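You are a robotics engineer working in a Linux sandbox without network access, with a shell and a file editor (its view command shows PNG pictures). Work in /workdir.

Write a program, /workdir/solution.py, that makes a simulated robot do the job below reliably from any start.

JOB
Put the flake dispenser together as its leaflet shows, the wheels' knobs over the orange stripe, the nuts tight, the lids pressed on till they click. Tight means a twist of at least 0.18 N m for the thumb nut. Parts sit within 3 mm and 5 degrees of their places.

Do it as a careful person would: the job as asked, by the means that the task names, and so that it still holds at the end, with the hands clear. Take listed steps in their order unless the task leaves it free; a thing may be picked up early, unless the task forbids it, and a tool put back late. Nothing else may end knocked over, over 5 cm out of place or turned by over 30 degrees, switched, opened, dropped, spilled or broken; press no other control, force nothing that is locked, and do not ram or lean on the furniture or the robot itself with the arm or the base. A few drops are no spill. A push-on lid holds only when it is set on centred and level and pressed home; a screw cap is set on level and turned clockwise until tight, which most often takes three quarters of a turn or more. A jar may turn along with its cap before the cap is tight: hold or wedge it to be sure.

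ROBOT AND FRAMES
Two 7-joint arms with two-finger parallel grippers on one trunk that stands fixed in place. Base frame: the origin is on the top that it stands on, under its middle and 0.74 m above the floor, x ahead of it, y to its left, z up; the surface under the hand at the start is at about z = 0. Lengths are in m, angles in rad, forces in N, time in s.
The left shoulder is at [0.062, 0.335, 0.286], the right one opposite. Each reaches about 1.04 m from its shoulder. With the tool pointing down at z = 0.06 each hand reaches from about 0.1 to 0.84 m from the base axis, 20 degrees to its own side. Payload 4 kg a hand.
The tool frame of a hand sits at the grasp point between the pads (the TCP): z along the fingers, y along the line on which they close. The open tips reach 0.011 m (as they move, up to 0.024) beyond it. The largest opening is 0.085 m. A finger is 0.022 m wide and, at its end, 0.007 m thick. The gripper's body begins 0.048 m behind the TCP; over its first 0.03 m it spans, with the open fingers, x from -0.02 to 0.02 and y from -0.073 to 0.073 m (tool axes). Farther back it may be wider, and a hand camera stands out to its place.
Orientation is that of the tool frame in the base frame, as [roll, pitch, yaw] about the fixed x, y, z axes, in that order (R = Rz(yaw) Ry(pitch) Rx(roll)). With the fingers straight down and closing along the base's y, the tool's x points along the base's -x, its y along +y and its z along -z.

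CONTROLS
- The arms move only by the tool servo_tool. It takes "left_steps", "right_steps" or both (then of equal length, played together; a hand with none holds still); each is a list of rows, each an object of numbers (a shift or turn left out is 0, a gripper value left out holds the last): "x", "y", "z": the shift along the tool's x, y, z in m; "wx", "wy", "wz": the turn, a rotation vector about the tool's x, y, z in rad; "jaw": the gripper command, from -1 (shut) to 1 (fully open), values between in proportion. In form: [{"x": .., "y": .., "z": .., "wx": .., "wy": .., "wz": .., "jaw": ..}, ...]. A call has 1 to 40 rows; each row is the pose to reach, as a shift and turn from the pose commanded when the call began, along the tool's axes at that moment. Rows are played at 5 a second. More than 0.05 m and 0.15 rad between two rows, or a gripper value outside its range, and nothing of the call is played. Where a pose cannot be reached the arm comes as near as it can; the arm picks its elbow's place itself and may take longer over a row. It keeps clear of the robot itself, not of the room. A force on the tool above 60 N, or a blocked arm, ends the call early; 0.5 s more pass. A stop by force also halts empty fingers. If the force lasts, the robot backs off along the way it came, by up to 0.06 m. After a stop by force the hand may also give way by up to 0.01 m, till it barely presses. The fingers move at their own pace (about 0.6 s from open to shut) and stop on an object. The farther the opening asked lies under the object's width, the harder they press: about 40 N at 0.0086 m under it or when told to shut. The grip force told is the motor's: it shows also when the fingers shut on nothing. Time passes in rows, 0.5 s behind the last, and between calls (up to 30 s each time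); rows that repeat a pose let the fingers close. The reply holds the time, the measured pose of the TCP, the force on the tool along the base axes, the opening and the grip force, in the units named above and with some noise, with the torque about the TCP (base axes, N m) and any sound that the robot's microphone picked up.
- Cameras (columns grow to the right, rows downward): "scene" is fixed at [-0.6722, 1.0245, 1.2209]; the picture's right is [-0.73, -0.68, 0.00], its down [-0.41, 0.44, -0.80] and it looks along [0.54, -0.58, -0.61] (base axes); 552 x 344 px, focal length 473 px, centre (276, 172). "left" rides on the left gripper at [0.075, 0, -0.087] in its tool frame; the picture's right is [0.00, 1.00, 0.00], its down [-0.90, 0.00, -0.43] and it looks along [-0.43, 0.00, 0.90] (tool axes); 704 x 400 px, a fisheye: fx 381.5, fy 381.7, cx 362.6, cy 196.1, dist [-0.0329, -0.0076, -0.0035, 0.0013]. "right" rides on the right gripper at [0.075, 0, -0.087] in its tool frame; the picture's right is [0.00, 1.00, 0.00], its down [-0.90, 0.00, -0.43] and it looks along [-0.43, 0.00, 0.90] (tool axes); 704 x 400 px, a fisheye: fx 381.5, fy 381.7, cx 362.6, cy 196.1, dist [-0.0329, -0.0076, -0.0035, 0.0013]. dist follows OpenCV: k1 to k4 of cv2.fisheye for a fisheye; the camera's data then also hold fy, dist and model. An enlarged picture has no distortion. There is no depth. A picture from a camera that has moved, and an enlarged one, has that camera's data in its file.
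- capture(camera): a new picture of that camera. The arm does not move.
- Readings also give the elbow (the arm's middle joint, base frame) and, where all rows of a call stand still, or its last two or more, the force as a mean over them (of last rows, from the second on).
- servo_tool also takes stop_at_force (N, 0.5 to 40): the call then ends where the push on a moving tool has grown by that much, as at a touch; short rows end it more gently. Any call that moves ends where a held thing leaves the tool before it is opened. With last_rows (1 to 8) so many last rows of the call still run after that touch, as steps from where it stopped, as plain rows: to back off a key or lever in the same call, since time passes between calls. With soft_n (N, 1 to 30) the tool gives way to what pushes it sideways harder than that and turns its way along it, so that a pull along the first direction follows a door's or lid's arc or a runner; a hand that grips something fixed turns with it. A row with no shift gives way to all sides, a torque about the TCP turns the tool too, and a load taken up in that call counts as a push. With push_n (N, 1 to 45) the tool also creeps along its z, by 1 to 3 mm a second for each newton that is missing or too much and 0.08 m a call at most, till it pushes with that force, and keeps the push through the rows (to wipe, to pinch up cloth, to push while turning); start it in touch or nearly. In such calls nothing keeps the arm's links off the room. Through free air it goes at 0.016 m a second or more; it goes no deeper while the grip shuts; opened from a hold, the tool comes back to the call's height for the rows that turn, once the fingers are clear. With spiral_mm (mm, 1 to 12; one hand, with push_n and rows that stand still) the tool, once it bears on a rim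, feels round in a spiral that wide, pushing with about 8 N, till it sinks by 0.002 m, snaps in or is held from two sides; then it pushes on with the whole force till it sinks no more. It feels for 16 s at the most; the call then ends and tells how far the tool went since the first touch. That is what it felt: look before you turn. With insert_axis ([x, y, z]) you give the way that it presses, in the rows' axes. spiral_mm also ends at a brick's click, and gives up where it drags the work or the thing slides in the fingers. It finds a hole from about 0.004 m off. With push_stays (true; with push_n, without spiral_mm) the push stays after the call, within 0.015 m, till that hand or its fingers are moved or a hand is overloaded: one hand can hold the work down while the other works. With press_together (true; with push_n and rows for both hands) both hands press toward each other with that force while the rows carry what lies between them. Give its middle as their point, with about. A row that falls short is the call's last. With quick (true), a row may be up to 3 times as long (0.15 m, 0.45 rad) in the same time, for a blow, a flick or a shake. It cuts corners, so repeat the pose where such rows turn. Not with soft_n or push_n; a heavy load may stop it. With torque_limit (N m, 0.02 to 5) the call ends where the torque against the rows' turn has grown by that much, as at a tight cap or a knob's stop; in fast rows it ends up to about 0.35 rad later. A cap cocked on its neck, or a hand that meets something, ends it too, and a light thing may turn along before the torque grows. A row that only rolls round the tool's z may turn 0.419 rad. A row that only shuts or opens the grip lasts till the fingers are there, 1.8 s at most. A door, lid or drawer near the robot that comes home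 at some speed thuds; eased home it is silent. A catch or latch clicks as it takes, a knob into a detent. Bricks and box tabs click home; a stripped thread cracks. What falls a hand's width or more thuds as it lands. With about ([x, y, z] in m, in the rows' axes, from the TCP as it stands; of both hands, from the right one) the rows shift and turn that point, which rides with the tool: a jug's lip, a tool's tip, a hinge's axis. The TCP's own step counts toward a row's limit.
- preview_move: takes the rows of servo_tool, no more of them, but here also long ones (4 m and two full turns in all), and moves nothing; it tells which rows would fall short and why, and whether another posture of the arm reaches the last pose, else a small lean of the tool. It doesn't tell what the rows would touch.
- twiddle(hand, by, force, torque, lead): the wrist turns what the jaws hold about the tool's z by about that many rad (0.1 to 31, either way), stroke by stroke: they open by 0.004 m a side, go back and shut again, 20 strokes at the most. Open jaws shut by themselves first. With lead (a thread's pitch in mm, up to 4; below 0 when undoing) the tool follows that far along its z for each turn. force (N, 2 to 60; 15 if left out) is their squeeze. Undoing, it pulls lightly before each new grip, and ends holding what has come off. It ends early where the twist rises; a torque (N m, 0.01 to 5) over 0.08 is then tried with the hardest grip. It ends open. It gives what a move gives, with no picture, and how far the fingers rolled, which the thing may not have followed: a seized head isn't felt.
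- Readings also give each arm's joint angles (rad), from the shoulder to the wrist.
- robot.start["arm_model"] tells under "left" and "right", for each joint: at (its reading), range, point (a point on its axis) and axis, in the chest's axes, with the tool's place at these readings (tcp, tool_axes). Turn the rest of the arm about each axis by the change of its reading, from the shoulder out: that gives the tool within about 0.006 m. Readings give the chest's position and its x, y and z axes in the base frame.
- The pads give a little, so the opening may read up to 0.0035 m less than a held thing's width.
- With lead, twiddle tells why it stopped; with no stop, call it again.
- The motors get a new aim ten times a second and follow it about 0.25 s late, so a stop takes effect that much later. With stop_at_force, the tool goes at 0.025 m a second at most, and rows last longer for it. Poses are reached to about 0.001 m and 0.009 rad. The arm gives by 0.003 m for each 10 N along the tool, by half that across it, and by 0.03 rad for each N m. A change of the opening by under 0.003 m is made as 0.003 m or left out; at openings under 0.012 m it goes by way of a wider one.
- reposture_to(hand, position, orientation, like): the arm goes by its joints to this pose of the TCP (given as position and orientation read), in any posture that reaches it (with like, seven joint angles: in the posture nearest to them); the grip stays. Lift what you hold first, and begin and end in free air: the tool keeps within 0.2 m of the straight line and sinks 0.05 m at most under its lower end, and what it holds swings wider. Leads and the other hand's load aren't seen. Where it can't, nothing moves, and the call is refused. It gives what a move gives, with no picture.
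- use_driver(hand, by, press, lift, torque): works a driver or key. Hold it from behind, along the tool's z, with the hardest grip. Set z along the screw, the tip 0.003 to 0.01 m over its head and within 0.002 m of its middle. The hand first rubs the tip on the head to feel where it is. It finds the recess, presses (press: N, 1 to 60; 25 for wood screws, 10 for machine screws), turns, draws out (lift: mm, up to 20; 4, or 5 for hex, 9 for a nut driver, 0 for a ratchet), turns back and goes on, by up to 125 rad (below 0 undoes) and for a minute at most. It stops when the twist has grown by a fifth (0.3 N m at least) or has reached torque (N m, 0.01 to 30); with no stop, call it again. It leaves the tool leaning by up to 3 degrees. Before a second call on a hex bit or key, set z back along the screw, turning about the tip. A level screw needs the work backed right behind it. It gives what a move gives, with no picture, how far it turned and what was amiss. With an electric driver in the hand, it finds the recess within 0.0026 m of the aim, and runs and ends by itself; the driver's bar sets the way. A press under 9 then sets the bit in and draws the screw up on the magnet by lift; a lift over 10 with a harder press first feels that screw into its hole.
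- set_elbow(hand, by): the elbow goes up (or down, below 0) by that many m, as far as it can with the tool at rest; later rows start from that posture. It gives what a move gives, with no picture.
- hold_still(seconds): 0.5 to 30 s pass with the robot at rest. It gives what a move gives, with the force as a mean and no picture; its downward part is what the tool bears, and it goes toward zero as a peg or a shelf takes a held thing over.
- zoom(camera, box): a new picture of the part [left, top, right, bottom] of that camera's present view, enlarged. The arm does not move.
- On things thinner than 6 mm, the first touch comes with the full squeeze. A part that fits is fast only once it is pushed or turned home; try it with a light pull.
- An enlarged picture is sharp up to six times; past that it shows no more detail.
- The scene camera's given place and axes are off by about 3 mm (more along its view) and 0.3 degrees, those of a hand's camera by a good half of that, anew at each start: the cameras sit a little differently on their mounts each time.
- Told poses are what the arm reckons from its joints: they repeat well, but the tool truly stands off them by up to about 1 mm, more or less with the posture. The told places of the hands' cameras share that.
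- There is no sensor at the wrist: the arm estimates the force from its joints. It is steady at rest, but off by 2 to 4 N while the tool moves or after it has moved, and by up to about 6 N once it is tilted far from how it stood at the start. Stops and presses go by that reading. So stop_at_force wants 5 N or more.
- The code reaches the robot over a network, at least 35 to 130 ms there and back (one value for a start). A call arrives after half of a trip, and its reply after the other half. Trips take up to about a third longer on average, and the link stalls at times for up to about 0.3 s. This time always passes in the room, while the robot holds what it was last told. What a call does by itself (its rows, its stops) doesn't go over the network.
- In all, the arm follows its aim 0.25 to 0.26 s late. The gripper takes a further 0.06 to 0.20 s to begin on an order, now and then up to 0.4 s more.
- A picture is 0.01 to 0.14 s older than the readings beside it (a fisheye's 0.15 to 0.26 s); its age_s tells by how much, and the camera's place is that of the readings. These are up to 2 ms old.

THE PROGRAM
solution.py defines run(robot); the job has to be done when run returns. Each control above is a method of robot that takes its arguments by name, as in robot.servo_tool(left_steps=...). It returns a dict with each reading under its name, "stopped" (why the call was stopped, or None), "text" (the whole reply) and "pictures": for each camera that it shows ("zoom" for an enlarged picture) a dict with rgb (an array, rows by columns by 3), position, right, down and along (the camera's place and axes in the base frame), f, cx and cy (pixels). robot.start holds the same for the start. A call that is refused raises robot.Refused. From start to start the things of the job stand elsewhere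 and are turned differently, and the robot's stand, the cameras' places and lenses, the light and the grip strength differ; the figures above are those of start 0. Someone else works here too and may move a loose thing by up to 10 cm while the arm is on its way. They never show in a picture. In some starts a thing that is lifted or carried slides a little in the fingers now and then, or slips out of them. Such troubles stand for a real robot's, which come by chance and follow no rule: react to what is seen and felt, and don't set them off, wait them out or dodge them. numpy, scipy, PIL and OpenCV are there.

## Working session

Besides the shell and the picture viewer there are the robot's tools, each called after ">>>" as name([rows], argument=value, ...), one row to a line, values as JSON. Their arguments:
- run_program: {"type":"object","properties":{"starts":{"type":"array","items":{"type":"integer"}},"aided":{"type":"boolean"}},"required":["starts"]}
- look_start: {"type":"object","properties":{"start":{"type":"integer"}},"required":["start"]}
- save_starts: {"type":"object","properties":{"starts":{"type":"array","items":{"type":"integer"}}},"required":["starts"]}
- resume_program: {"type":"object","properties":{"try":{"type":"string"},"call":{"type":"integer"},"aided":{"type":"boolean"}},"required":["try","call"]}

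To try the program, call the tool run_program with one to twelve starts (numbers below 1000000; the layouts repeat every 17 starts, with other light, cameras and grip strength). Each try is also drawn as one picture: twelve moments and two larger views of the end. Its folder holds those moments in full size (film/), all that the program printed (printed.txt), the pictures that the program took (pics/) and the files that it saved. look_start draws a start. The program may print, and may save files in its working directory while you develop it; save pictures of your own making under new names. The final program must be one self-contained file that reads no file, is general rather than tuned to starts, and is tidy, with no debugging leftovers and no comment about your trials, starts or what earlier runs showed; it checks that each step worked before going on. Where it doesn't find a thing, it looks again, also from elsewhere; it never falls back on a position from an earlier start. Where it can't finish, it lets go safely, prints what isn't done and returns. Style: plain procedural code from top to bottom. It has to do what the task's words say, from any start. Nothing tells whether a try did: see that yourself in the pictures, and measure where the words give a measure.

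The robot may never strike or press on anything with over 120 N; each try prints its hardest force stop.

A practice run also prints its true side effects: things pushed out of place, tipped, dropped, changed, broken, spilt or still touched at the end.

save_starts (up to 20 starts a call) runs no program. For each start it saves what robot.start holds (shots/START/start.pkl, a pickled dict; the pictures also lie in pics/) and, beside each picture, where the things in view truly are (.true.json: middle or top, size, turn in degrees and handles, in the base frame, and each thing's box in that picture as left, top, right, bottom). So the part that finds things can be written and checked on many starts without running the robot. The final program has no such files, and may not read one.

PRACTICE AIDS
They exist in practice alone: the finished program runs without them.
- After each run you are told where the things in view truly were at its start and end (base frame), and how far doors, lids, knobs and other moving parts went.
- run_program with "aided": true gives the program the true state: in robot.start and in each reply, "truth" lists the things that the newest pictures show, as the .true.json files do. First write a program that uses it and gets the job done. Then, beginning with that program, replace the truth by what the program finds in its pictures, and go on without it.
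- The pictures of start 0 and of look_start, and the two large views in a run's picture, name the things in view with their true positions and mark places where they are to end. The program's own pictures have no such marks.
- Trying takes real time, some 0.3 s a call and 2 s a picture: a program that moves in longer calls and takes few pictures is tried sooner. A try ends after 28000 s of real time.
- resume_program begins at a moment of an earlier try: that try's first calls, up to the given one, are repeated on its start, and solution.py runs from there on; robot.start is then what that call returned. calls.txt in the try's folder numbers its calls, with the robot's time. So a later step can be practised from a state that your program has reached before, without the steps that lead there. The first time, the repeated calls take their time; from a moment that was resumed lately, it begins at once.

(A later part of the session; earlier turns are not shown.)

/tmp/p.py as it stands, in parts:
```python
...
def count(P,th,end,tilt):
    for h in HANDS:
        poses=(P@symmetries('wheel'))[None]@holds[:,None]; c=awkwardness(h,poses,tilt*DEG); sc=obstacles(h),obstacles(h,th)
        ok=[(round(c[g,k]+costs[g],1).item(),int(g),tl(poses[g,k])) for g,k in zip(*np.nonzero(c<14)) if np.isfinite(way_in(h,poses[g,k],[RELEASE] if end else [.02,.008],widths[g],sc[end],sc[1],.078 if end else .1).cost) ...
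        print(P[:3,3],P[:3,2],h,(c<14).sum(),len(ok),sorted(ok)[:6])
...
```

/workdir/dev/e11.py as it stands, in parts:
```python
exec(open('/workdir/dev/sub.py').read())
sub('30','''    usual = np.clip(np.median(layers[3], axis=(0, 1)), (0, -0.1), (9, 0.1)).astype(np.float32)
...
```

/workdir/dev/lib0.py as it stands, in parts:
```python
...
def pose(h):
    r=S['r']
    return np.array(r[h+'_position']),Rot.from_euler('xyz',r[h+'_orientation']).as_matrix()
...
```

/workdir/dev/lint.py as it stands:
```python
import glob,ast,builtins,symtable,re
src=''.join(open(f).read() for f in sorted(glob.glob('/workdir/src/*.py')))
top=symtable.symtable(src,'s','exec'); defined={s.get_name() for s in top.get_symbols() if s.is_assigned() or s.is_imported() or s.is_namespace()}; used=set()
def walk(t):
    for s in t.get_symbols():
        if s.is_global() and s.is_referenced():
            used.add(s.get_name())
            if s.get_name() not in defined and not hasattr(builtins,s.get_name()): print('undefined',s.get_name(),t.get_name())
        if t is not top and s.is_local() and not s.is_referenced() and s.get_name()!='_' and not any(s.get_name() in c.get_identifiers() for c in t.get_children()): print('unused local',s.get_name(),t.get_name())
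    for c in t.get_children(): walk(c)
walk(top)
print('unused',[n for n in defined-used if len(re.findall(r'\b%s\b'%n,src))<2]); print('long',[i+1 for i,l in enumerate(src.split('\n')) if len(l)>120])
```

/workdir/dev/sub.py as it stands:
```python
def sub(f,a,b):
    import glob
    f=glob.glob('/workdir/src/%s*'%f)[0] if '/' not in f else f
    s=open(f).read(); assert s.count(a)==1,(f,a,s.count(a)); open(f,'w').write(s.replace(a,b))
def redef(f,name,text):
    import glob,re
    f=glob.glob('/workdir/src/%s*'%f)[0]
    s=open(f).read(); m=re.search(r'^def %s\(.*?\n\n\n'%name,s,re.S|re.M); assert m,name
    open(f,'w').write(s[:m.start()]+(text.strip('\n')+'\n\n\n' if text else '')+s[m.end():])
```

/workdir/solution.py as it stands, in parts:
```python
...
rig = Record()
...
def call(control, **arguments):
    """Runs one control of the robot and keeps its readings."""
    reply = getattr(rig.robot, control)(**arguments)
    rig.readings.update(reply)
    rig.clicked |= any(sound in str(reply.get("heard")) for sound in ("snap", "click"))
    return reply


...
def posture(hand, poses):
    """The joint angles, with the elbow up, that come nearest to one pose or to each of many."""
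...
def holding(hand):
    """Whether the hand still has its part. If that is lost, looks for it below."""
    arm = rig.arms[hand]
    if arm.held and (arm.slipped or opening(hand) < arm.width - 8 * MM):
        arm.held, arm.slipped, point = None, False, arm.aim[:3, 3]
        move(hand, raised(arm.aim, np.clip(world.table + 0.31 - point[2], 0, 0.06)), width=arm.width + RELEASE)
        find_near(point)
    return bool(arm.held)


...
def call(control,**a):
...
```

```bash
cd /workdir && cat src/10_geom.py src/20_models.py src/40_motion.py
```

```text
"""Assembles the flake dispenser with two arms, guided by the hand cameras.

Every thing on the table is modelled as boxes and cylinders. The models are found in
pictures by their edges and colours, and the same models serve to plan grasps that touch
nothing else. Poses are 4 x 4 matrices in the base frame, in metres.
"""
from dataclasses import dataclass
from functools import lru_cache
from itertools import product
from types import SimpleNamespace as Record

import cv2
import numpy as np
from scipy import ndimage
from scipy.spatial.transform import Rotation

MM = 0.001
DEG = np.pi / 180
X, Y, Z = np.eye(3)


# ---------------------------------------------------------------- poses

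def shift(x=0.0, y=0.0, z=0.0):
    pose = np.eye(4)
    pose[:3, 3] = x, y, z
    return pose


def turn(vector):
    pose = np.eye(4)
    pose[:3, :3] = cv2.Rodrigues(np.asarray(vector, float))[0]
    return pose


def inverse(pose):
    return np.linalg.inv(pose)


def carry(pose, points):
    return points @ pose[:3, :3].T + pose[:3, 3]


def unit(vectors):
    return vectors / (np.linalg.norm(vectors, axis=-1, keepdims=True) + 1e-12)


def nudged(pose, step):
    """The pose after a shift and a turn (six numbers) along its own axes."""
    return pose @ shift(*step[:3]) @ turn(step[3:])


def step_between(start, end):
    """The shift and turn, along the axes of start, that lead to end."""
    change = inverse(start) @ end
    return np.r_[change[:3, 3], Rotation.from_matrix(change[:3, :3]).as_rotvec()]


def gap(start, end):
    """Distance and angle between two poses."""
    step = step_between(start, end)
    return np.linalg.norm(step[:3]), np.linalg.norm(step[3:])


def raised(pose, height):
    return shift(z=height) @ pose


# ---------------------------------------------------------------- solid models

HOLE, CLEAR, HAZE, METAL, GREY, WOOD, WHITE, BLACK, TEAL, ORANGE = range(10)


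def block(colour, length, width, bottom, top, x=0, y=0):
    """A box given in mm, as a row: middle, half sizes, roundness, colour."""
    sizes = [x, y, (bottom + top) / 2, length / 2, width / 2, (top - bottom) / 2]
    return [size * MM for size in sizes] + [0, colour]


def drum(colour, diameter, bottom, top, x=0, y=0):
    """A cylinder along z, as a row like that of a block."""
    return block(colour, diameter, diameter, bottom, top, x, y)[:6] + [1, colour]


def distances(solids, points):
    """Signed distance of every point (rows) from every solid (columns)."""
    offset = points[:, None] - solids[:, :3]
    out = np.abs(offset) - solids[:, 3:6]
    drums = solids[:, 6] > 0
    out[:, drums, 0] = np.hypot(offset[:, drums, 0], offset[:, drums, 1]) - solids[drums, 3]
    out[:, drums, 1] = -1
    return np.sqrt((np.maximum(out, 0) ** 2).sum(2)) + np.minimum(out.max(2), 0)


def clearance(solids, points):
    """Signed distance of every point from the body that the solids and holes make."""
    apart = distances(solids, points)
    holes = solids[:, 7] == HOLE
    return np.maximum(apart[:, ~holes].min(1), -apart[:, holes].min(1, initial=1))


def first_hit(solids, eye, rays, passing=CLEAR):
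    """Where each ray first meets material that it cannot pass, in ray lengths; inf where it does not."""
    solids = solids[solids[:, 7] != passing]
    holes, drums = solids[:, 7] == HOLE, solids[:, 6] > 0
    half = solids[:, 3:6] + 1e-6 * holes[:, None]
    start = eye - solids[:, :3]
    slope = 1 / (rays[:, None] + 1e-12)
    enter = -start * slope - half * np.abs(slope)
    leave = -start * slope + half * np.abs(slope)
    flat = (rays[:, :2] ** 2).sum(1, keepdims=True) + 1e-15
    middle = -(rays[:, :2] @ start[drums, :2].T) / flat
    square = middle ** 2 - ((start[drums, :2] ** 2).sum(1) - half[drums, 0] ** 2) / flat
    chord = np.where(square > 0, np.sqrt(np.abs(square)), -1)
    enter[:, drums, :2] = (middle - chord)[..., None]
    leave[:, drums, :2] = (middle + chord)[..., None]
    enter, leave = enter.max(2), leave.min(2)
    probes = np.where(holes, leave, enter) + 1e-7
    within = (probes[..., None] > enter[:, None]) & (probes[..., None] < leave[:, None])
    filled = within[..., ~holes].any(2) & ~within[..., holes].any(2) & (probes > 0)
    return np.where(filled, probes, np.inf).min(1)


def spread(half, spacing):
    """Evenly spaced places between -1 and 1 on a line of the given half length."""
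    count = max(1, round(2 * half / spacing))
    return (np.arange(count) + 0.5) * 2 / count - 1


def sharp_edges(solids, spacing):
    """Points on the edges of a body, with their directions and the solid of each."""
    points, directions, owners = [], [], []
    for owner, solid in enumerate(solids):
        found = []
        if solid[6]:
            for angle, end in product(np.pi * spread(np.pi * solid[3], 0.7 * spacing), (-1, 1)):
                found.append(([np.cos(angle), np.sin(angle), end], [-np.sin(angle), np.cos(angle), 0]))
        else:
            for axis, a, b in product(range(3), (-1, 1), (-1, 1)):
                if solid[3 + axis] > 1.7 * MM:
                    found += [(np.roll([place, a, b], axis), np.roll(X, axis))
                              for place in spread(solid[3 + axis], spacing)]
        points += [solid[:3] + solid[3:6] * place for place, _ in found]
        directions += [direction for _, direction in found]
        owners += [owner] * len(found)
    points, directions, owners = np.array(points), np.array(directions, float), np.array(owners)
    first = np.where(np.abs(directions[:, 2:]) > 0.5, X, Z)
    second = np.cross(directions, first)
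    filled = sum(clearance(solids, points + 0.05 * MM * (a * first + b * second)) < 0
                 for a, b in product((-1, 1), (-1, 1)))
    real = filled % 2 == 1
    return points[real], directions[real], owners[real]


def surface_points(solids, spacing):
    """Points all over the outside of a body, for collision tests."""
    clouds = []
    for solid in solids[solids[:, 7] != HOLE]:
        lines = [np.linspace(-1, 1, int(np.ceil(2 * half / spacing)) + 1) for half in solid[3:6]]
        grid = np.stack(np.meshgrid(*lines), -1).reshape(-1, 3)
        grid = grid[np.abs(grid).max(1) == 1]
        if solid[6]:
            grid[:, :2] = unit(grid[:, :2]) * np.abs(grid[:, :2]).max(1, keepdims=True)
        clouds.append(solid[:3] + grid * solid[3:6])
    points = np.vstack(clouds)
    return points[np.abs(clearance(solids, points)) < 0.6 * MM]


def model(solids, bevel=0.5, spacing=3):
    solids = np.array(solids, float)
    points, directions, owners = sharp_edges(solids, spacing * MM)
    skin = surface_points(solids, max(4, spacing) * MM)
    middle = (skin.min(0) + skin.max(0)) / 2
    return Record(solids=solids, points=points, directions=directions, owners=owners, skin=skin,
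                  bevel=bevel * MM, spacing=spacing * MM, middle=middle,
                  radius=np.linalg.norm(skin - middle, axis=1).max())


# ---------------------------------------------------------------- the things of the job

SIDES = (-1, 1)


def frame(colour, outer, inner, bottom, top, x=0, y=0):
    """A square tube."""
    return [block(colour, outer, outer, bottom, top, x, y), block(HOLE, inner, inner, bottom, top, x, y)]


# The base has its stripe toward -y, a chute its slots along y, a wheel its knob toward -z.
SHAPES = {
    "base": model([block(WHITE, 260, 120, 0, 18), block(HOLE, 152, 57, 12, 18),
                   block(ORANGE, 150, 14, 18, 18.2, y=-45),
                   *[drum(METAL, 8, 18, 113, x=108 * side) for side in SIDES]], bevel=1.5, spacing=6),
    "catcher": model([block(TEAL, 150, 55, -10, 10), block(HOLE, 144.8, 49.8, -7.3, 10),
                      block(HOLE, 143, 48, 0, 12)], spacing=5),
    "pillar": model([drum(METAL, 22, -35, 35), drum(HOLE, 9, -34, 34),
                     drum(HOLE, 11.4, 34, 35), drum(HOLE, 11.4, -35, -34)]),
    "plate": model([block(WHITE, 250, 56, -4, 4),
                    *[block(HOLE, 37.2, 37.2, -4, 4, x=45 * side) for side in SIDES],
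                    *[block(HOLE, 9.4, 9.4, -4, 4, x=108 * side) for side in SIDES]], spacing=5),
    "nut": model([drum(BLACK, 27.7, -3.8, 8), drum(BLACK, 17, -8, -3.8), drum(HOLE, 8.4, -8, 8)], spacing=2.5),
    "chute": model([block(TEAL, 52, 52, -17, 35), block(TEAL, 36, 36, -35, -17),
                    block(HOLE, 46.4, 46.4, -14, 35), block(HOLE, 31.8, 31.8, -35, -14),
                    *[block(HOLE, 9.2, 2.8, 1, 35, y=24.6 * side) for side in SIDES]]),
    "wheel": model([drum(BLACK, 31, -41, -26.7), drum(WHITE, 8, -26.7, 40.5), drum(ORANGE, 35, -14.7, 26.5)]),
    "hopper": model([*frame(WHITE, 59.3, 58.3, 43.5, 47), block(CLEAR, 58, 58, -38, 43.5),
                     *frame(WHITE, 44.8, 38.6, -47, -38)], bevel=0.2, spacing=4),
    "lid": model([block(ORANGE, 60, 60, -6.5, -2.5), drum(ORANGE, 22, -2.5, 13),
                  block(ORANGE, 52, 52, -14, -6.5)], bevel=1),
    "pillar board": model([block(GREY, 260, 260, 0, 8),
                           *[block(WOOD, 8, 66, 8, 22, x=85 * side, y=90) for side in SIDES],
                           *[drum(WOOD, 7, 8, 23, x=x, y=-90) for x in (-97.5, -32.5, 32.5, 97.5)]], spacing=8),
    "hopper board": model([block(GREY, 260, 260, 0, 8),
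                           *[row for side in SIDES for row in frame(WOOD, 52, 38, 8, 28, x=90 * side)],
                           *[row for side in SIDES for row in frame(WOOD, 58, 47, 8, 20, x=90 * side, y=90)],
                           *[row for y in (0, 90) for row in frame(WOOD, 60, 54, 8, 18, y=y)],
                           *[block(WOOD, 10, 40, 8, 14, x=x, y=-88) for x in (-89, -51, 51, 89)]], spacing=8),
    "leaflet": model([block(WHITE, 420, 322, -2, 0)], spacing=12),
}
LEAFLET_UP = np.array([0, np.sin(55 * DEG), np.cos(55 * DEG)])

# For each kind: how many there are, how often it repeats in a turn about its z (0: it is round),
# whether it is the same upside down, and which of its axes may point up when it is at rest.
KINDS = {
    "base": Record(count=1, folds=1, flips=False, ups=[Z]),
    "leaflet": Record(count=1, folds=1, flips=False, ups=[LEAFLET_UP]),
    "hopper board": Record(count=1, folds=1, flips=False, ups=[Z]),
    "pillar board": Record(count=1, folds=1, flips=False, ups=[Z]),
    "catcher": Record(count=1, folds=2, flips=False, ups=[Z, -Z, Y]),
    "plate": Record(count=1, folds=2, flips=True, ups=[Z]),
    "chute": Record(count=2, folds=2, flips=False, ups=[Z, X, Y, -Z]),
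    "lid": Record(count=2, folds=4, flips=False, ups=[Z, -Z]),
    "wheel": Record(count=2, folds=0, flips=False, ups=[X, Z]),
    "nut": Record(count=2, folds=0, flips=False, ups=[Z, X, -Z]),
    "hopper": Record(count=2, folds=4, flips=False, ups=[Z, X, -Z]),
    "pillar": Record(count=2, folds=0, flips=True, ups=[Z, X]),
}
FURNISHINGS = ("base", "leaflet", "hopper board", "pillar board")


def standing_on(up, onto=Z):
    """The turn that brings a direction of a model to point up."""
    axis = np.cross(up, onto)
    return turn((unit(axis) if axis.any() else X) * np.arccos(np.clip(up @ onto, -1, 1)))


@lru_cache(maxsize=None)
def symmetries(kind):
    """The turns that leave a thing looking the same."""
    folds = KINDS[kind].folds or 24
    return np.array([turn(X * np.pi * flip) @ turn(Z * 2 * np.pi * fold / folds)
                     for flip in range(1 + KINDS[kind].flips) for fold in range(folds)])


def leaning_ups(kind):
    """The directions of a model that may point up when it leans on something."""
    traits = KINDS[kind]
    arcs = [(side, end) for side in (X, Y)[:1 + (traits.folds == 2)] for end in (Z, -Z)[:2 - traits.flips]]
    return [unit(first + slope * second) for first, second in arcs + [(X, Y)] * (traits.folds > 0)
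            for slope in (0.4, 1, 2.5)]


@lru_cache(maxsize=None)
def gripper_with_gap(millimetres):
    half = millimetres / 2
    tip = fingertip(millimetres * MM) / MM
    solids = [block(BLACK, 66, 84, -142, -66), block(BLACK, 28, 30, -96, -58, x=-34),
              block(BLACK, 70, 34, -124, -79, x=66), block(WHITE, 50, 94, -172, -138, x=55),
              drum(WHITE, 78, -260, -142), drum(WHITE, 110, -355, -260)]
    knuckle = 62 + half * 0.25
    for side in SIDES:
        for length, inner, outer, back, front in [
                (22, half, half + 7.5, tip - 38, tip), (15, half + 7, half + 13.5, tip - 40, tip - 6),
                (35, half + 1, half + 16, tip - 54, tip - 37), (27, half + 10, half + 33, tip - 62, tip - 44),
                (39, min(half, 0.5 * half + 5), 0.5 * half + 48, -72, tip - 54), (27, 0, knuckle, -98, -62)]:
            solids.append(block(BLACK, length, outer - inner, back, front, y=side * (inner + outer) / 2))
    solids = np.array(solids)
    return Record(solids=solids, skin=surface_points(solids, 40 * MM))


def open_pads():
    """The outline of the fully open fingertips, as a hand's own camera sees it."""
    pads = model([block(GREY, 19.9, 8.4, -27, 10.4, x=-0.95, y=46.85 * side) for side in SIDES], 0.2, 1)
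    x, y, z = pads.points.T / MM
    clean = (z > 10) | (z > -15) & ((x > 0) == (abs(y) > 47))
    pads.points, pads.directions, pads.owners = pads.points[clean], pads.directions[clean], pads.owners[clean]
    return pads


def fingertip(width):
    """How far the fingertips reach beyond the TCP at an opening; they swing on links."""
    return np.sqrt(0.0575 ** 2 - (width / 2 - 0.0057) ** 2) - 0.033


def gripper(width):
    """The model of a hand with its camera and wrist, in the tool frame."""
    return gripper_with_gap(round(width / MM))


# ---------------------------------------------------------------- arms and cameras

HANDS = ("left", "right")
DOWN = np.diag([-1.0, 1, -1, 1])
OPEN = 85 * MM
ROW_KEYS = ("x", "y", "z", "wx", "wy", "wz")
rig = Record()


def other(hand):
    return HANDS[hand == "left"]


def call(control, **arguments):
    """Runs one control of the robot and keeps its readings."""
    reply = getattr(rig.robot, control)(**arguments)
    rig.readings.update(reply)
    rig.clicked |= any(sound in str(reply.get("heard")) for sound in ("snap", "click"))
    return reply


def joints(hand):
    """The joint angles, counted for either arm as for the left one."""
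    return rig.arms[hand].senses * rig.readings[hand + "_joint angles"]


def skew(hand, angles=None):
    """How a hand truly stands off its told pose, now or at these angles, as its joints' zeros are slightly off."""
    angles = joints(hand) if angles is None else angles
    return forward(hand, angles + rig.arms[hand].zeros) @ inverse(forward(hand, angles))


def tool_pose(hand):
    pose = shift(*rig.readings[hand + "_position"])
    pose[:3, :3] = Rotation.from_euler("xyz", rig.readings[hand + "_orientation"]).as_matrix()
    return skew(hand) @ pose


def opening(hand):
    return rig.readings[hand + "_grip_width"]


def set_up_rig(robot):
    rig.robot, rig.readings, rig.arms, rig.clicked = robot, dict(robot.start), {}, False
    for hand, side in zip(HANDS, (1, -1)):
        told, lens = robot.start["arm_model"][hand], robot.start["pictures"][hand]
        chain = np.array([*told["point"][1::2], told["tcp"]])
        shoulder = np.r_[told["point"][0][:2], chain[0, 2]] + robot.start["chest position"]
        arm = rig.arms[hand] = Record(
            side=side, shoulder=shoulder, links=np.linalg.norm(np.diff(chain, axis=0), axis=1),
            limits=np.array(told["range"]), senses=np.resize([-np.sign(told["axis"][0][2]), 1], 7),
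            parking=shift(*shoulder + [0.15, 0.21 * side, 0]) @ turn(Z * np.pi) @ DOWN,
            lens=lens, zeros=np.zeros(7), correction=np.eye(4),
            held=None, hold=None, width=None, slipped=False, mishaps=[])
        arm.aim = tool_pose(hand)
        arm.mount = inverse(arm.aim) @ camera_pose(lens)


def forward(hand, angles):
    """The tool's pose at these joint angles, leaving out the small offsets between the links."""
    arm = rig.arms[hand]
    pose = shift(*arm.shoulder) @ turn(-Z * angles[0])
    for bend, length, roll in zip(angles[1::2], arm.links, angles[2::2]):
        pose = pose @ turn(Y * bend) @ shift(z=length) @ turn(Z * roll)
    return pose @ turn(Z * np.pi)


def posture(hand, poses):
    """The joint angles, with the elbow up, that come nearest to one pose or to each of many."""
    upper, lower, last = rig.arms[hand].links
    x, y, z = np.moveaxis(poses[..., :3, 3] - last * poses[..., :3, 2] - rig.arms[hand].shoulder, -1, 0)
    heading = np.arctan2(y, x)
    elbow = np.arccos(np.clip((x * x + y * y + z * z - upper ** 2 - lower ** 2) / (2 * upper * lower), -1, 1))
    shoulder = np.arctan2(np.hypot(x, y), z) - np.arctan2(lower * np.sin(elbow), upper + lower * np.cos(elbow))
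    slope = shoulder + elbow
    along = np.stack([np.cos(heading) * np.sin(slope), np.sin(heading) * np.sin(slope), np.cos(slope)], -1)
    across = np.stack([-np.sin(heading), np.cos(heading), 0 * heading], -1)
    wrist = np.stack([np.cross(across, along), across, along], -2) @ poses[..., :3, :3]
    return np.stack([-heading, shoulder, 0 * elbow, elbow, np.arctan2(wrist[..., 1, 2], wrist[..., 0, 2]),
                     np.arccos(np.clip(wrist[..., 2, 2], -1, 1)), np.arctan2(-wrist[..., 2, 1], wrist[..., 2, 0])], -1)


def slack(hand, angles):
    """How far the joints are from the ends of their ranges, and the wrist from flipping over; 1 will just do."""
    low, high = rig.arms[hand].limits.T
    spare = np.minimum((angles - low) / [0.9, 0.2, 0.3, 0.25, 0.3, 0.08, 0.3],
                       (high - angles) / [0.9, 0.2, 0.3, 0.04, 0.3, 0.08, 0.3]).min(-1)
    return np.minimum(spare, (np.cos(angles[..., 4]) * np.sin(angles[..., 5]) - 0.1) / 0.12)


def reachable(hand, pose):
    return slack(hand, posture(hand, pose)) > 0.5


def astray(hand):
    """By how many rad an arm has left the elbow-up posture, on which all plans count."""
    return np.abs(joints(hand) - posture(hand, tool_pose(hand))).max()


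def note_arrival(hand, goal):
    """Keeps track of the commanded pose: a small miss is the joints' play, a large one means that it has shifted."""
    miss = step_between(goal, tool_pose(hand)).reshape(2, 3)
    size = (miss ** 2).sum(1, keepdims=True)
    rig.arms[hand].aim = nudged(goal, (miss * size / (size + np.square([[1.1 * MM], [0.008]]))).ravel())


def move(hand, *goals, width=None, stride=40 * MM, rest=0, **options):
    """Goes through the goals in straight lines. Gives why the arm was stopped, or None."""
    arm = rig.arms[hand]
    path = [arm.aim]
    for goal in goals:
        start, step = path[-1], step_between(path[-1], goal)
        count = int(max(np.linalg.norm(step[:3]) / stride, np.linalg.norm(step[3:]) / 0.14)) + 1
        path += [nudged(start, step * (index + 1) / count) for index in range(count)]
    path = path[1:] + path[-1:] * rest
    jaw = {} if width is None else {"jaw": float(np.clip(2 * width / OPEN - 1, -1, 1))}
    for first in range(0, len(path), 22):
        start, poses, skew_before = arm.aim, path[first:first + 22], skew(hand)
        rows = [dict(zip(ROW_KEYS, step_between(start, pose).tolist()), **jaw) for pose in poses]
        stopped = call("servo_tool", **{hand + "_steps": rows}, **options)["stopped"]
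        distance, angle = gap(poses[-1], tool_pose(hand))
        if stopped or "push_n" in options:
            arm.aim = tool_pose(hand)
            arm.slipped |= "left the tool" in (stopped or "")
            return stopped
        arm.aim = skew(hand) @ inverse(skew_before) @ poses[-1]
        if gap(start, arm.aim)[0] > 3 * MM:
            note_arrival(hand, arm.aim)
        if distance > 8 * MM or angle > 0.05:
            arm.aim = tool_pose(hand)
            return "fell short"
    return None


def back_off(hand, goal):
    """Leaves a touch. After a push the commanded pose lies deeper than the tool, so one move may not do."""
    if move(hand, goal, stride=15 * MM):
        move(hand, goal, stride=15 * MM)


def reposture(hand, pose):
    """Goes to a pose by the joints, into the elbow-up posture. Tells whether it did."""
    try:
        stopped = call("reposture_to", hand=hand, position=pose[:3, 3].tolist(),
                       orientation=Rotation.from_matrix(pose[:3, :3]).as_euler("xyz").tolist(),
                       like=(rig.arms[hand].senses * posture(hand, pose)).tolist())["stopped"]
    except rig.robot.Refused:
        return False
    rig.arms[hand].aim = tool_pose(hand) if stopped else skew(hand) @ pose
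    return not stopped


def place_camera(view):
    view.camera = skew(view.hand, view.angles) @ view.told @ rig.arms[view.hand].correction


def photograph(hand, points=None):
    """An enlarged view, from a hand's camera, of some points or of the middle of its picture."""
    arm = rig.arms[hand]
    height, width = arm.lens["rgb"].shape[:2]
    centre, half = np.array([arm.lens["cx"], arm.lens["cy"]]), height / 2
    if points is not None:
        local = carry(inverse(tool_pose(hand) @ arm.mount), points)
        angles = np.arctan2(np.linalg.norm(local[:, :2], axis=1, keepdims=True), local[:, 2:])
        pixels = np.clip(centre + arm.lens["f"] * angles * unit(local[:, :2]), 0, [width, height])
        centre = (pixels.min(0) + pixels.max(0)) / 2
        half = np.clip(np.ptp(pixels, axis=0).max() / 2 + 15, 55, half)
    centre = np.clip(centre, half, [width - half, height - half])
    box = np.round(np.r_[centre - half, centre + half]).astype(int).tolist()
    picture = call("zoom", camera=hand, box=box)["pictures"]["zoom"]
    screens = [(gripper(opening(each)), tool_pose(each)) for each in HANDS]
    screens += [(SHAPES[rig.arms[each].held], tool_pose(each) @ rig.arms[each].hold)
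                for each in HANDS if rig.arms[each].held]
    view = make_view(picture, screens + [(robot_stand(), np.eye(4))])
    view.hand, view.angles = hand, joints(hand)
    place_camera(view)
    return view


def viewpoint(hand, eye, yaw, lean):
    """The tool pose that puts a hand's camera at eye."""
    facing = turn(Z * yaw) @ DOWN @ turn(Y * lean)
    return shift(*eye) @ facing @ shift(*-rig.arms[hand].mount[:3, 3])
```

```bash
cd /workdir && cat src/50_routes.py src/70_plan.py; python3 dev/lint.py; cat dev/build.sh; cat dev/hook.py
```

```text
# ---------------------------------------------------------------- moving without touching anything

AMPLE = 40 * MM
MOST_MISHAPS = 3
world = Record(things=[], table=0.0, empty_spots=[])


@dataclass(eq=False)
class Thing:
    """Something on the table. Once it is built in, seat is its place in the frame of the dispenser's base."""
    kind: str
    pose: np.ndarray
    seat: np.ndarray = None


def things_of(kind):
    return [thing for thing in world.things if thing.kind == kind]


def skin_of(thing):
    return carry(thing.pose, SHAPES[thing.kind].skin)


def robot_stand():
    """The arms' columns and the foot of the mast between them."""
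    solids = [block(BLACK, 200, 110, 0, 125, x=-20), drum(BLACK, 60, 0, 300, x=-10)]
    for x, y, z in (arm.shoulder / MM for arm in rig.arms.values()):
        solids += [drum(WHITE, 98, 0, z + 50, x, y), block(BLACK, 98, 98, -10, 0, x, y)]
    return Record(solids=np.array(solids))


def room():
    """The table, the walls and the shelf overhead. The wall behind the leaflet and its shelf are vast drums here."""
    table, wall, behind = world.table / MM, np.array([650, 0]), X[:2]
    for leaflet in things_of("leaflet"):
        behind = -unit(leaflet.pose[:2, 2])
        wall = leaflet.pose[:2, 3] / MM + 105 * behind
    return [block(GREY, 4000, 4000, table - 500, table), drum(GREY, 2e6, 0, 2000, *wall + 1e6 * behind),
            drum(GREY, 2e6, table + 690, 2000, *wall + (1e6 - 290) * behind),
            *[block(GREY, 4000, 1000, 0, 2000, y=1260 * side) for side in SIDES]]


def obstacles(hand, *spared):
    """What a hand must keep off: the room, the robot and the things."""
    idle = rig.arms[other(hand)]
    clouds = [skin_of(thing) for thing in world.things if thing not in spared]
    points = np.vstack([carry(idle.parking, gripper(OPEN).skin), *clouds])
    return Record(solids=np.vstack([room(), robot_stand().solids, drum(WHITE, 210, 0, 500, *idle.shoulder[:2] / MM)]),
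                  points=points[points[:, 2] > world.table + 2 * MM])


def space_round(shape, pose, scene, ample=AMPLE):
    """How far a body stays from the obstacles, up to what is ample."""
    local = carry(inverse(pose), scene.points)
    for axis in range(3):
        line = shape.skin[:, axis]
        local = local[(local[:, axis] > line.min() - ample) & (local[:, axis] < line.max() + ample)]
    return min(clearance(shape.solids, local).min(initial=ample),
               distances(scene.solids, carry(pose, shape.skin)).min())


def space_for(hand, pose, scene):
    """How far a hand at this pose, and what it holds, stay from the obstacles."""
    arm = rig.arms[hand]
    space = space_round(gripper(opening(hand)), pose, scene)
    return min(space, space_round(SHAPES[arm.held], pose @ arm.hold, scene)) if arm.held else space


def sweep(hand, start, goal):
    """Closely spaced poses after start up to goal, along which the joints turn evenly."""
    first, last = posture(hand, start), posture(hand, goal)
    count = int(max(gap(start, goal)[0] / 0.03, np.linalg.norm(last - first) / 0.12)) + 1
    shares = np.arange(1, count) / count
    poses = [forward(hand, first + share * (last - first)) for share in shares]
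    for pose, share in zip(poses, shares):
        pose[2, 3] = start[2, 3] + share * (goal[2, 3] - start[2, 3])
    return poses + [goal]


def arch_over(hand, poses, scene):
    """Lifts a row of poses over the obstacles. Gives the least space along it and the path."""
    heights = []
    for pose in poses:
        tried = []
        for lift in np.arange(0, 0.3, 0.015):
            tried.append(space_for(hand, raised(pose, lift), scene) if reachable(hand, raised(pose, lift)) else -1)
            if tried[-1] > 0.7 * AMPLE:
                break
        heights.append(pose[2, 3] + 0.015 * np.argmax(np.round(tried, 3)))
    heights = np.minimum(np.maximum.accumulate(heights), np.maximum.accumulate(heights[::-1])[::-1])
    path = [raised(pose, height - pose[2, 3]) for pose, height in zip(poses, heights)]
    path = [raised(pose, max(pose[2, 3], neighbour[2, 3]) - pose[2, 3])
            for pair in zip(path, path[1:]) for pose, neighbour in (pair, pair[::-1])]
    path = [pose for pose, before in zip(path, [poses[0]] + path) if max(gap(before, pose)) > 1e-4]
    space = min([space_for(hand, pose, scene) if reachable(hand, pose) else -1 for pose in path], default=AMPLE)
    return space, path + poses[-1:]


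def route(hand, goal):
    """A path to the goal, direct or round a corner, that touches nothing; None if there is none."""
    start, scene = rig.arms[hand].aim, obstacles(hand)
    enough = min(10 * MM, 0.8 * space_for(hand, start, scene), 0.8 * space_for(hand, goal, scene))
    corners = [shift(0.13 * np.cos(angle), 0.13 * np.sin(angle)) @ end
               for end in (goal, start) for angle in np.arange(8) * 45 * DEG]
    corners.sort(key=lambda corner: gap(start, corner)[0] + gap(corner, goal)[0])
    for corner in [start, *corners] if space_for(hand, goal, scene) > 0 else []:
        if corner is start or reachable(hand, corner):
            space, path = arch_over(hand, [start, *sweep(hand, start, corner), *sweep(hand, corner, goal)], scene)
            if space >= max(enough, 0):
                return path
    return None


def withdraw(hand):
    """Draws a hand straight back toward its shoulder, above everything."""
    arm = rig.arms[hand]
    high = raised(arm.aim, arm.parking[2, 3] - arm.aim[2, 3])
    outward = (high[:3, 3] - arm.shoulder) * [1, 1, 0]
    move(hand, high, shift(*0.26 * unit(outward) - outward) @ high)


def sort_out(hand):
    """Parks a withdrawn arm by its joints. A wrist that has flipped over is straightened first."""
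    arm = rig.arms[hand]
    if not reposture(hand, arm.parking):
        move(hand, *sweep(hand, arm.aim, forward(hand, [-0.45 * arm.side, -0.1, 0, 2.2, 0, 0.3, 0])))
        reposture(hand, arm.parking)


def park(hand):
    """Takes a hand out of the way, with its elbow up."""
    arm = rig.arms[hand]
    if gap(arm.aim, arm.parking)[0] > 0.01:
        path = route(hand, arm.parking)
        if not path or move(hand, *path):
            withdraw(hand)
    if gap(arm.aim, arm.parking)[0] > 0.01 or astray(hand) > 0.4:
        sort_out(hand)


def travel(hand, goal):
    """Takes a hand to a pose in free air, with the other one out of the way. Tells whether it did."""
    arm = rig.arms[hand]
    park(other(hand))
    for _ in range(2):
        if astray(hand) > 0.7:
            call("set_elbow", hand=hand, by=0.15)
        if astray(hand) > 1.1:
            park(hand)
        path = route(hand, goal)
        stopped = move(hand, *path) if path else "no way"
        if stopped != "fell short":
            break
    if stopped and not arm.slipped:
        arm.mishaps += [goal] * (1 if stopped in ("fell short", "no way") else MOST_MISHAPS)
    return not stopped


def bad_luck(hand, poses):
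    """How often this hand has failed near one pose or near each of many."""
    return sum((np.linalg.norm(poses[..., :3, 3] - failed[:3, 3], axis=-1) < 0.1)
               & (np.linalg.norm(poses[..., :3, :3] - failed[:3, :3], axis=(-2, -1)) < 0.7)
               for failed in rig.arms[hand].mishaps)


# ---------------------------------------------------------------- choosing how to take a part

# Where each kind may be gripped: x, y and z of the middle between the pads and the width there, in mm,
# and the angle in degrees from the model's y to the line on which the pads close.
GRIPS = {
    "catcher": [(x, 0, 3, 55, 0) for x in (0, -25, 25, -50, 50)] + [(0, 26.2, 10, 2.6, 0)],
    "pillar": [(0, 0, z, 22, 0) for z in (20, 0, -20)],
    "plate": [(x, 0, 2.5, 56, 0) for x in (0, -25, 25, -50, 50, -75, 75)],
    "nut": [(0, 0, z, 28, 0) for z in (4, 0)],
    "chute": [(0, 0, z, 52, angle) for z in (22, 9) for angle in (0, 90)],
    "wheel": [(0, 0, -35, 31, 0), (0, 0, 6, 35, 0)],
    "hopper": [(0, 0, z, 59, 0) for z in (28, 0)],
    "lid": [(0, 0, 9, 22, 0), (0, 0, -2, 60, 0)],
}
# How far off that middle the pads may sit, how far their tips reach past it (mm), and the cost of that.
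BITES = [(0, 14, 0), (0, 9, 0.4), (0, 5, 1.5), (6, 7, 1.8), (-6, 7, 1.8)]
RELEASE = 9 * MM


@lru_cache(maxsize=None)
def grasps_of(kind):
    """All ways to hold a kind: the tool's poses in the model's frame, the widths and the costs."""
    found = []
    for (rank, (x, y, z, width, angle)), (aside, bite, cost), pitch in product(
            enumerate(GRIPS[kind]), BITES, np.arange(24) * 15 * DEG):
        pose = (shift(x * MM, y * MM, z * MM) @ turn(Z * angle * DEG) @ DOWN @ turn(Y * pitch)
                @ shift(aside * MM, 0, bite * MM - fingertip(width * MM)))
        if distances(gripper((width + 4) * MM).solids, carry(inverse(pose), SHAPES[kind].skin)).min() > 1.2 * MM:
            found.append((pose, width * MM, cost + 0.5 * rank + abs(x) / 16 + y / 4))
    return [np.array(column) for column in zip(*found)]


def awkwardness(hand, poses, most_tilt):
    """The cost of tool poses by their tilt and by the arm's posture; inf where they will not do."""
    tilt, angles = np.arccos(np.clip(-poses[..., 2, 2], -1, 1)), posture(hand, poses)
    spare, mishaps = slack(hand, angles), bad_luck(hand, poses)
    cost = (6 * (tilt / most_tilt) ** 2 + 3 * tilt + 0.05 * angles[..., 6] ** 2 + 0.6 * angles[..., 1] ** 2
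            + 2 / np.maximum(spare, 1) + 4 * mishaps)
    return np.where((spare > 1) & (tilt < most_tilt) & (mishaps < MOST_MISHAPS), cost, np.inf)


def way_in(hand, pose, spreads, width, scene, closed_scene, lift):
    """The best way for open jaws along the tool's z to a pose, from which closed ones go straight up.

    Gives its cost (inf if there is none), the pose where it begins and the opening to use.
    """
    best = Record(cost=np.inf)
    closed = space_round(gripper(width), pose, closed_scene, 10 * MM)
    if closed < MM or not reachable(hand, raised(pose, lift)):
        return best
    closed = min(closed, *[space_round(gripper(width), raised(pose, share * lift), closed_scene, 10 * MM)
                           for share in (0.3, 1)])
    for spread_by in spreads:
        jaws, start = min(width + spread_by, OPEN), None
        space = min(closed, *[space_round(gripper(width + share * spread_by), pose, closed_scene, 10 * MM)
                              for share in (0.35, 0.7)])
        for back in np.array([0, 15, 35, 55, 72, 90]) * MM:
            here = space_round(gripper(jaws), pose @ shift(z=-back), scene, 10 * MM)
            if here < (MM if back < 0.04 else space) or not reachable(hand, pose @ shift(z=-back)):
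                break
            space, start = min(space, here), pose @ shift(z=-back)
        if space >= MM and start is not None and gap(start, pose)[0] > 0.03:
            cost = (3 * MM / space) ** 2 + 0.02 / gap(start, pose)[0] + 8 * MM / spread_by
            if cost < best.cost:
                best = Record(cost=cost, start=start, back=gap(start, pose)[0], jaws=jaws, pose=pose)
    return best


def plan_transfer(thing, targets, depth, most_tilt):
    """Chooses a hand, a grasp and one of the targets, to which the thing is lowered from depth above.

    most_tilt bounds the tool's tilt at the target. Gives None if nothing fits.
    """
    holds, widths, costs = grasps_of(thing.kind)
    poses = [ends[None] @ holds[:, None] for ends in (thing.pose @ symmetries(thing.kind), targets)]
    guessed = [np.array([awkwardness(hand, end, tilt) for hand in HANDS])
               for end, tilt in zip(poses, (80 * DEG, most_tilt))]
    checked = [np.full(cost.shape, np.inf) for cost in guessed]
    scenes = [(obstacles(hand), obstacles(hand, thing)) for hand in HANDS]
    ways = {}
    for doubt in 1 + 0.015 * np.arange(3000):
        hopes = [np.minimum(guess + doubt, check) for guess, check in zip(guessed, checked)]
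        totals = costs + hopes[0].min(2) + hopes[1].min(2)
        if np.isinf(totals.min()):
            break
        arm, grasp = np.unravel_index(totals.argmin(), totals.shape)
        choices = [(end, arm, grasp, hopes[end][arm, grasp].argmin()) for end in (0, 1)]
        if all(choice in ways for choice in choices):
            return Record(hand=HANDS[arm], width=widths[grasp], hold=inverse(holds[grasp]), cost=totals.min(),
                          source=ways[choices[0]], target=ways[choices[1]])
        end, *index = next(choice for choice in choices if choice not in ways)
        way = way_in(HANDS[arm], poses[end][grasp, index[2]], [RELEASE] if end else [20 * MM, 8 * MM], widths[grasp],
                     scenes[arm][end], scenes[arm][1], depth + 0.03 if end else 0.1)
        ways[(end, *index)] = way
        checked[end][tuple(index)] = guessed[end][tuple(index)] + way.cost
        guessed[end][tuple(index)] = np.inf
    return None


def free_spots(thing):
    """Some places with room for a thing and a hand: among the furnishings, or on the flat pillar board."""
    clouds = [skin_of(each)[::5, :2] for each in world.things if each.kind in FURNISHINGS]
    region = cv2.convexHull(np.vstack([*clouds, *[arm.shoulder[:2] for arm in rig.arms.values()]]).astype(np.float32))
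    grid = [(x, y, world.table) for x in np.arange(0.16, 0.56, 0.02) for y in np.arange(-0.5, 0.5, 0.02)
            if cv2.pointPolygonTest(region, (x, y), True) > 0]
    grid = np.array(grid + [carry(board.pose, np.array([x, y, 8]) * MM) for board in things_of("pillar board")
                            for x, y in product(range(-80, 81, 20), repeat=2)])
    space = np.minimum(clearance(robot_stand().solids, grid) - 0.06, clearance(np.array(room()[1:]), grid) - 0.12)
    points = np.vstack([skin_of(each)[::3] for each in world.things if each is not thing])
    for index, offsets in enumerate(points - place for place in grid):
        x, y, z = offsets[offsets[:, 2] > 4 * MM].T
        space[index] = min(space[index], (np.hypot(x, y) - 0.25 * z).min())
    spots = []
    for index in np.argsort(-space):
        if space[index] > 0.03 and all(np.linalg.norm(grid[index] - spot) > 0.07 for spot in spots):
            spots.append(grid[index])
    return spots[:10]


def resting_poses(thing, ups):
    """Poses in which a thing could be put down clear of the others, with one of these directions up."""
    shape, scene = SHAPES[thing.kind], obstacles(HANDS[0], thing)
    scene.solids = robot_stand().solids
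    poses = [raised(shift(*spot), -(shape.skin @ up).min()) @ turn(Z * yaw) @ standing_on(up)
             for spot, up, yaw in product(free_spots(thing), ups, np.arange(12) * 30 * DEG)]
    return np.array([pose for pose in poses if space_round(shape, pose, scene) > 20 * MM]).reshape(-1, 4, 4)


unused local .0 genexpr
unused local spacing surface_points
unused local folds symmetries
unused local picture camera_pose
unused local .0 genexpr
unused local .0 genexpr
unused local .0 genexpr
unused local .0 genexpr
unused local screens wood_agreement
unused local points wood_agreement
unused local pose best_views
unused local middle settle_closely
unused local .0 genexpr
unused local jaw move
unused local kind Thing
unused local pose Thing
unused local seat Thing
unused local kind things_of
unused local .0 genexpr
unused local spared obstacles
unused local .0 genexpr
unused local kinds loose_parts
unused local things forget
unused local .0 genexpr
unused local point screens_near
unused local spared screens_near
unused local back camera_slopes
unused local .0 genexpr
unused local scenes look_round
unused local facing look_round
unused local around look_round
unused local .0 genexpr
unused local .0 genexpr
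unused local doubt plan_transfer
unused local tilt plan_transfer
unused local .0 genexpr
unused local .0 genexpr
unused local thing free_spots
unused local region free_spots
unused local .0 genexpr
unused local .0 genexpr
unused local shape resting_poses
unused local .0 genexpr
unused local .0 genexpr
unused local scene line_up
unused local .0 genexpr
unused local place dip_in
unused local corner dip_in
unused local slope dip_in
unused local .0 genexpr
unused local .0 genexpr
unused local roll tighten
unused local .0 genexpr
unused local guide_kind leaflet_steps
unused local x leaflet_steps
unused local y leaflet_steps
unused local z leaflet_steps
unused local .0 genexpr
unused ['run']
long []
cd /workdir && cat src/*.py $@ dev/hook.py > solution.py && python3 -c "import ast;ast.parse(open('solution.py').read())" && wc -l solution.py


# ---- dev hook
import pickle as _pk, time as _tm, traceback as _tb, copy as _cp
np.set_printoptions(precision=1,suppress=True,linewidth=190)
_log=[]; _call=call; _run=run; _T={'call':0,'d':0}
def _p(*a): print('%4d %4.0f'%(len(_log),rig.readings['t'])+' '*_T['d'],*a,flush=True)
def call(control,**a):
    t=_tm.time()
    try: r=_call(control,**a)
    except Exception as e:
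        _p('!! refused',control,str(e)[:200]); raise
    _T['call']+=_tm.time()-t
    e={k:v for k,v in rig.readings.items() if k not in('pictures','arm_model')}
    e['control']=control; e['args']=a; e['corr']={h:rig.arms[h].correction for h in HANDS}
    e['things']=[(x.kind,x.pose,x.seat) for x in world.things]; e['table']=world.table
    e['arms']={h:{k:getattr(rig.arms[h],k) for k in ('aim','held','hold','width','zeros')} for h in HANDS}
    if 'zoom' in r.get('pictures',{}): e['pic']={k:v for k,v in r['pictures']['zoom'].items() if k!='rgb'}
    _log.append(e)
    extra=[l for l in r['text'].split('\n') if not l.startswith(('stops so far','hardest press','t:','left_','right_','chest','head pan','left joints','right joints')) and control!='zoom' and l!='every row is in reach']
    if extra or r['stopped']: _p('  #',control,' | '.join(extra).replace("the force on the tool changed by as much as was asked; the commanded pose now lies on the row's line, as far along as the tool got",'TOUCH')[:400])
    return r
def _d(a,b): s=step_between(a,b); return np.r_[s[:3]/MM,s[3:]/DEG]
def _w(a,b): return np.r_[(b[:3,3]-a[:3,3])/MM,a[:3,:3]@step_between(a,b)[3:]/DEG]
def _tl(T): return round(np.arccos(np.clip(-T[2,2],-1,1))/DEG)
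def _s(x):
    if isinstance(x,Thing): return '%s@%s'%(x.kind,(x.pose[:3,3]/MM).round().astype(int))
    if isinstance(x,Record):
        if hasattr(x,'source'): return 'plan(%s c%.0f t%d/%d w%.0f/%.0f)'%(x.hand,x.cost,_tl(x.source.pose),_tl(x.target.pose),x.width/MM,x.source.jaws/MM)
        if hasattr(x,'seat'): return '%s%+.0f'%(x.kind,x.seat[0,3]/MM)
        return '.'
    if isinstance(x,np.ndarray): return '.' if x.ndim>1 else str((x/MM).round().astype(int))
    if isinstance(x,(list,tuple)): return '['+','.join(map(_s,x))+']'
    if isinstance(x,float): return '%.4f'%x
    return str(x)
_sc=[]; _sc2=[0]
def _trace(name,quiet=None):
    if name not in globals(): return
    f=globals()[name]
    def g(*a,**k):
        before={x:x.pose for x in world.things}; holds={h:rig.arms[h].hold for h in HANDS}; t=_tm.process_time(); n=len(_sc)
        txt=' '.join(map(_s,a)); _T['d']+=1
        try: r=f(*a,**k)
        finally: _T['d']-=1
        more=''
        if name in('track_assembly',): more=_w(before[assembly()[0]],assembly()[0].pose)
        if name=='inspect' and a[0] in before: more=str(_w(before[a[0]],a[0].pose))+' tilt %.0f'%(np.arccos(np.clip(a[0].pose[2,2],-1,1))/DEG)
        if name=='line_up': g_=built(a[1].guide) or assembly()[0]; more=_w(before[g_],g_.pose)
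        if name=='measure_hold': more=_d(np.eye(4),rig.arms[a[0]].hold@inverse(holds[a[0]]))
        if name=='search': more=_s([x for x in world.things if x not in before]); txt=''
        if name=='look_at_seat' and r: more=_w(raised(place_of(a[1]),-(a[2] if len(a)>2 else 0)),r.pose)
        if name=='still_there': more=_w(before[a[0]],a[0].pose)[:3]
        if name=='check_tops': r=[x for x in before if x not in world.things]; more=np.round(_sc[n:],2).tolist()
        if name=='look_at_seat': n=_sc2[0]
        if name=='look_at_assembly': _sc2[:]=[len(_sc)]
        if name in('track_assembly','measure_hold','still_there','look_at_seat'): more=str(more)+' sc %.2f/%.2f'%(_sc[n],max(_sc[n:n+(2 if name=='look_at_seat' else 99)]))
        if name in('lower','sink','dip_in'): more=_w(a[-1],tool_pose(a[0])@rig.arms[a[0]].hold)
        if name=='pick': more='w %.1f'%(opening(a[1].hand)/MM)
        t=_tm.process_time()-t
        if quiet is None or not quiet(r): _p(name,txt,'->',_s(r),more,'cpu%.0f'%t if t>3 else '')
        return r
    globals()[name]=g
_fit=fit
def fit(*a,**k):
    r=_fit(*a,**k); _sc.append(r[1]); return r
for _n in 'inspect still_there pick measure_hold lower sink put_down set_aside make_room line_up look_at_seat tighten press_home reposture fasten dip_in give_up track_assembly find_assembly find_near find_anywhere search'.split(): _trace(_n)
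_trace('travel',lambda r:r); _trace('look_at_assembly',lambda r:r); _trace('check_tops',lambda r:not any(x.kind=='hopper' for x in assembly()+r)); _trace('holding',lambda r:r); _trace('review',lambda r:not r); _trace('route',lambda r:r is not None); _trace('move',lambda r:r!='fell short')
def run(robot):
    t=_tm.time()
    try: _run(robot)
    except Exception: _tb.print_exc(file=__import__('sys').stdout); print('CRASH')
    st={k:v for k,v in robot.start.items()}
    _pk.dump((st,_log),open('log.pkl','wb'))
    print('real %.0f s, in calls %.0f s, cpu %.0f, sim %s'%(_tm.time()-t,_T['call'],_tm.process_time(),rig.readings['t']))
    print('\n'*3000)
```

```bash
cd /workdir && ls runs/017_start205 && sed -n 1,3p runs/017_start205/calls.txt | cut -c1-250; grep -c . runs/017_start205/calls.txt; grep -i "left the\|thud\|snap\|torque" runs/017_start205/calls.txt | cut -c1-300; df -h /workdir | tail -1; du -sh runs
```

```text
calls.txt
film
film.png
log.pkl
pics
printed.txt
solution.py
1 3.0 s servo_tool
2 8.3 s reposture_to
3 9.9 s servo_tool
705
/dev/vda        252G  5.8G   76G   8% /
4.3G	runs
```

```bash
cd /workdir && cat > /tmp/e2.py <<'EOF'
exec(open('/workdir/dev/sub.py').read())
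sub('40','''    """Runs one control of the robot and keeps its readings."""
    reply = getattr(rig.robot, control)(**arguments)
''','''    """Runs one control of the robot and keeps its readings. A refusal counts as a stop."""
    try:
        reply = getattr(rig.robot, control)(**arguments)
    except rig.robot.Refused:
        return {"stopped": "refused"}
''')
sub('40','''    try:
        stopped = call("reposture_to", hand=hand, position=pose[:3, 3].tolist(),
                       orientation=Rotation.from_matrix(pose[:3, :3]).as_euler("xyz").tolist(),
                       like=(rig.arms[hand].senses * posture(hand, pose)).tolist())["stopped"]
    except rig.robot.Refused:
        return False
''','''    stopped = call("reposture_to", hand=hand, position=pose[:3, 3].tolist(),
                   orientation=Rotation.from_matrix(pose[:3, :3]).as_euler("xyz").tolist(),
                   like=(rig.arms[hand].senses * posture(hand, pose)).tolist())["stopped"]
''')
sub('80','''        arm.held, arm.slipped, point = None, False, arm.aim[:3, 3]
''','''        print(f"A {arm.held} has slipped out of the fingers and will be fetched again.")
        arm.held, arm.slipped, point = None, False, arm.aim[:3, 3]
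''')
EOF
python3 /tmp/e2.py; cat > dev/final.sh <<'EOF'
cd /workdir && python3 - <<'PY'
import glob,ast
s=''.join(open(f).read() for f in sorted(glob.glob('src/*.py'))).rstrip('\n')+'\n'
ast.parse(s); open('solution.py','w').write(s); print(s.count('\n'),'lines')
PY
EOF
sh dev/final.sh; python3 dev/lint.py | grep -v 'unused local'; python3 -c "import solution" && echo ok; grep -n "print(" solution.py; python3 - <<'EOF'
import re
s=open('/workdir/solution.py').read()
print([m.start() for m in re.finditer(r'\n{4,}',s)], [l for l in s.split('\n') if l!=l.rstrip()])
EOF
rm -rf src_018; cp -r src src_018; md5sum solution.py; for s in 207 208 209 214 221 228 229 235 237; do echo -n "$s:$((s%17)) "; done
```

```text
1978 lines
unused ['run']
long []
ok
1526:        print(f"A {arm.held} has slipped out of the fingers and will be fetched again.")
1968:        print("Nothing is done: the dispenser's base was not found.")
1978:        print("Not done:", ", ".join(step.kind for step in undone(steps)))
[] []
2ad518f39402415d9a3e2236d00d245f  solution.py
207:3 208:4 209:5 214:10 221:0 228:7 229:8 235:14 237:16 
```

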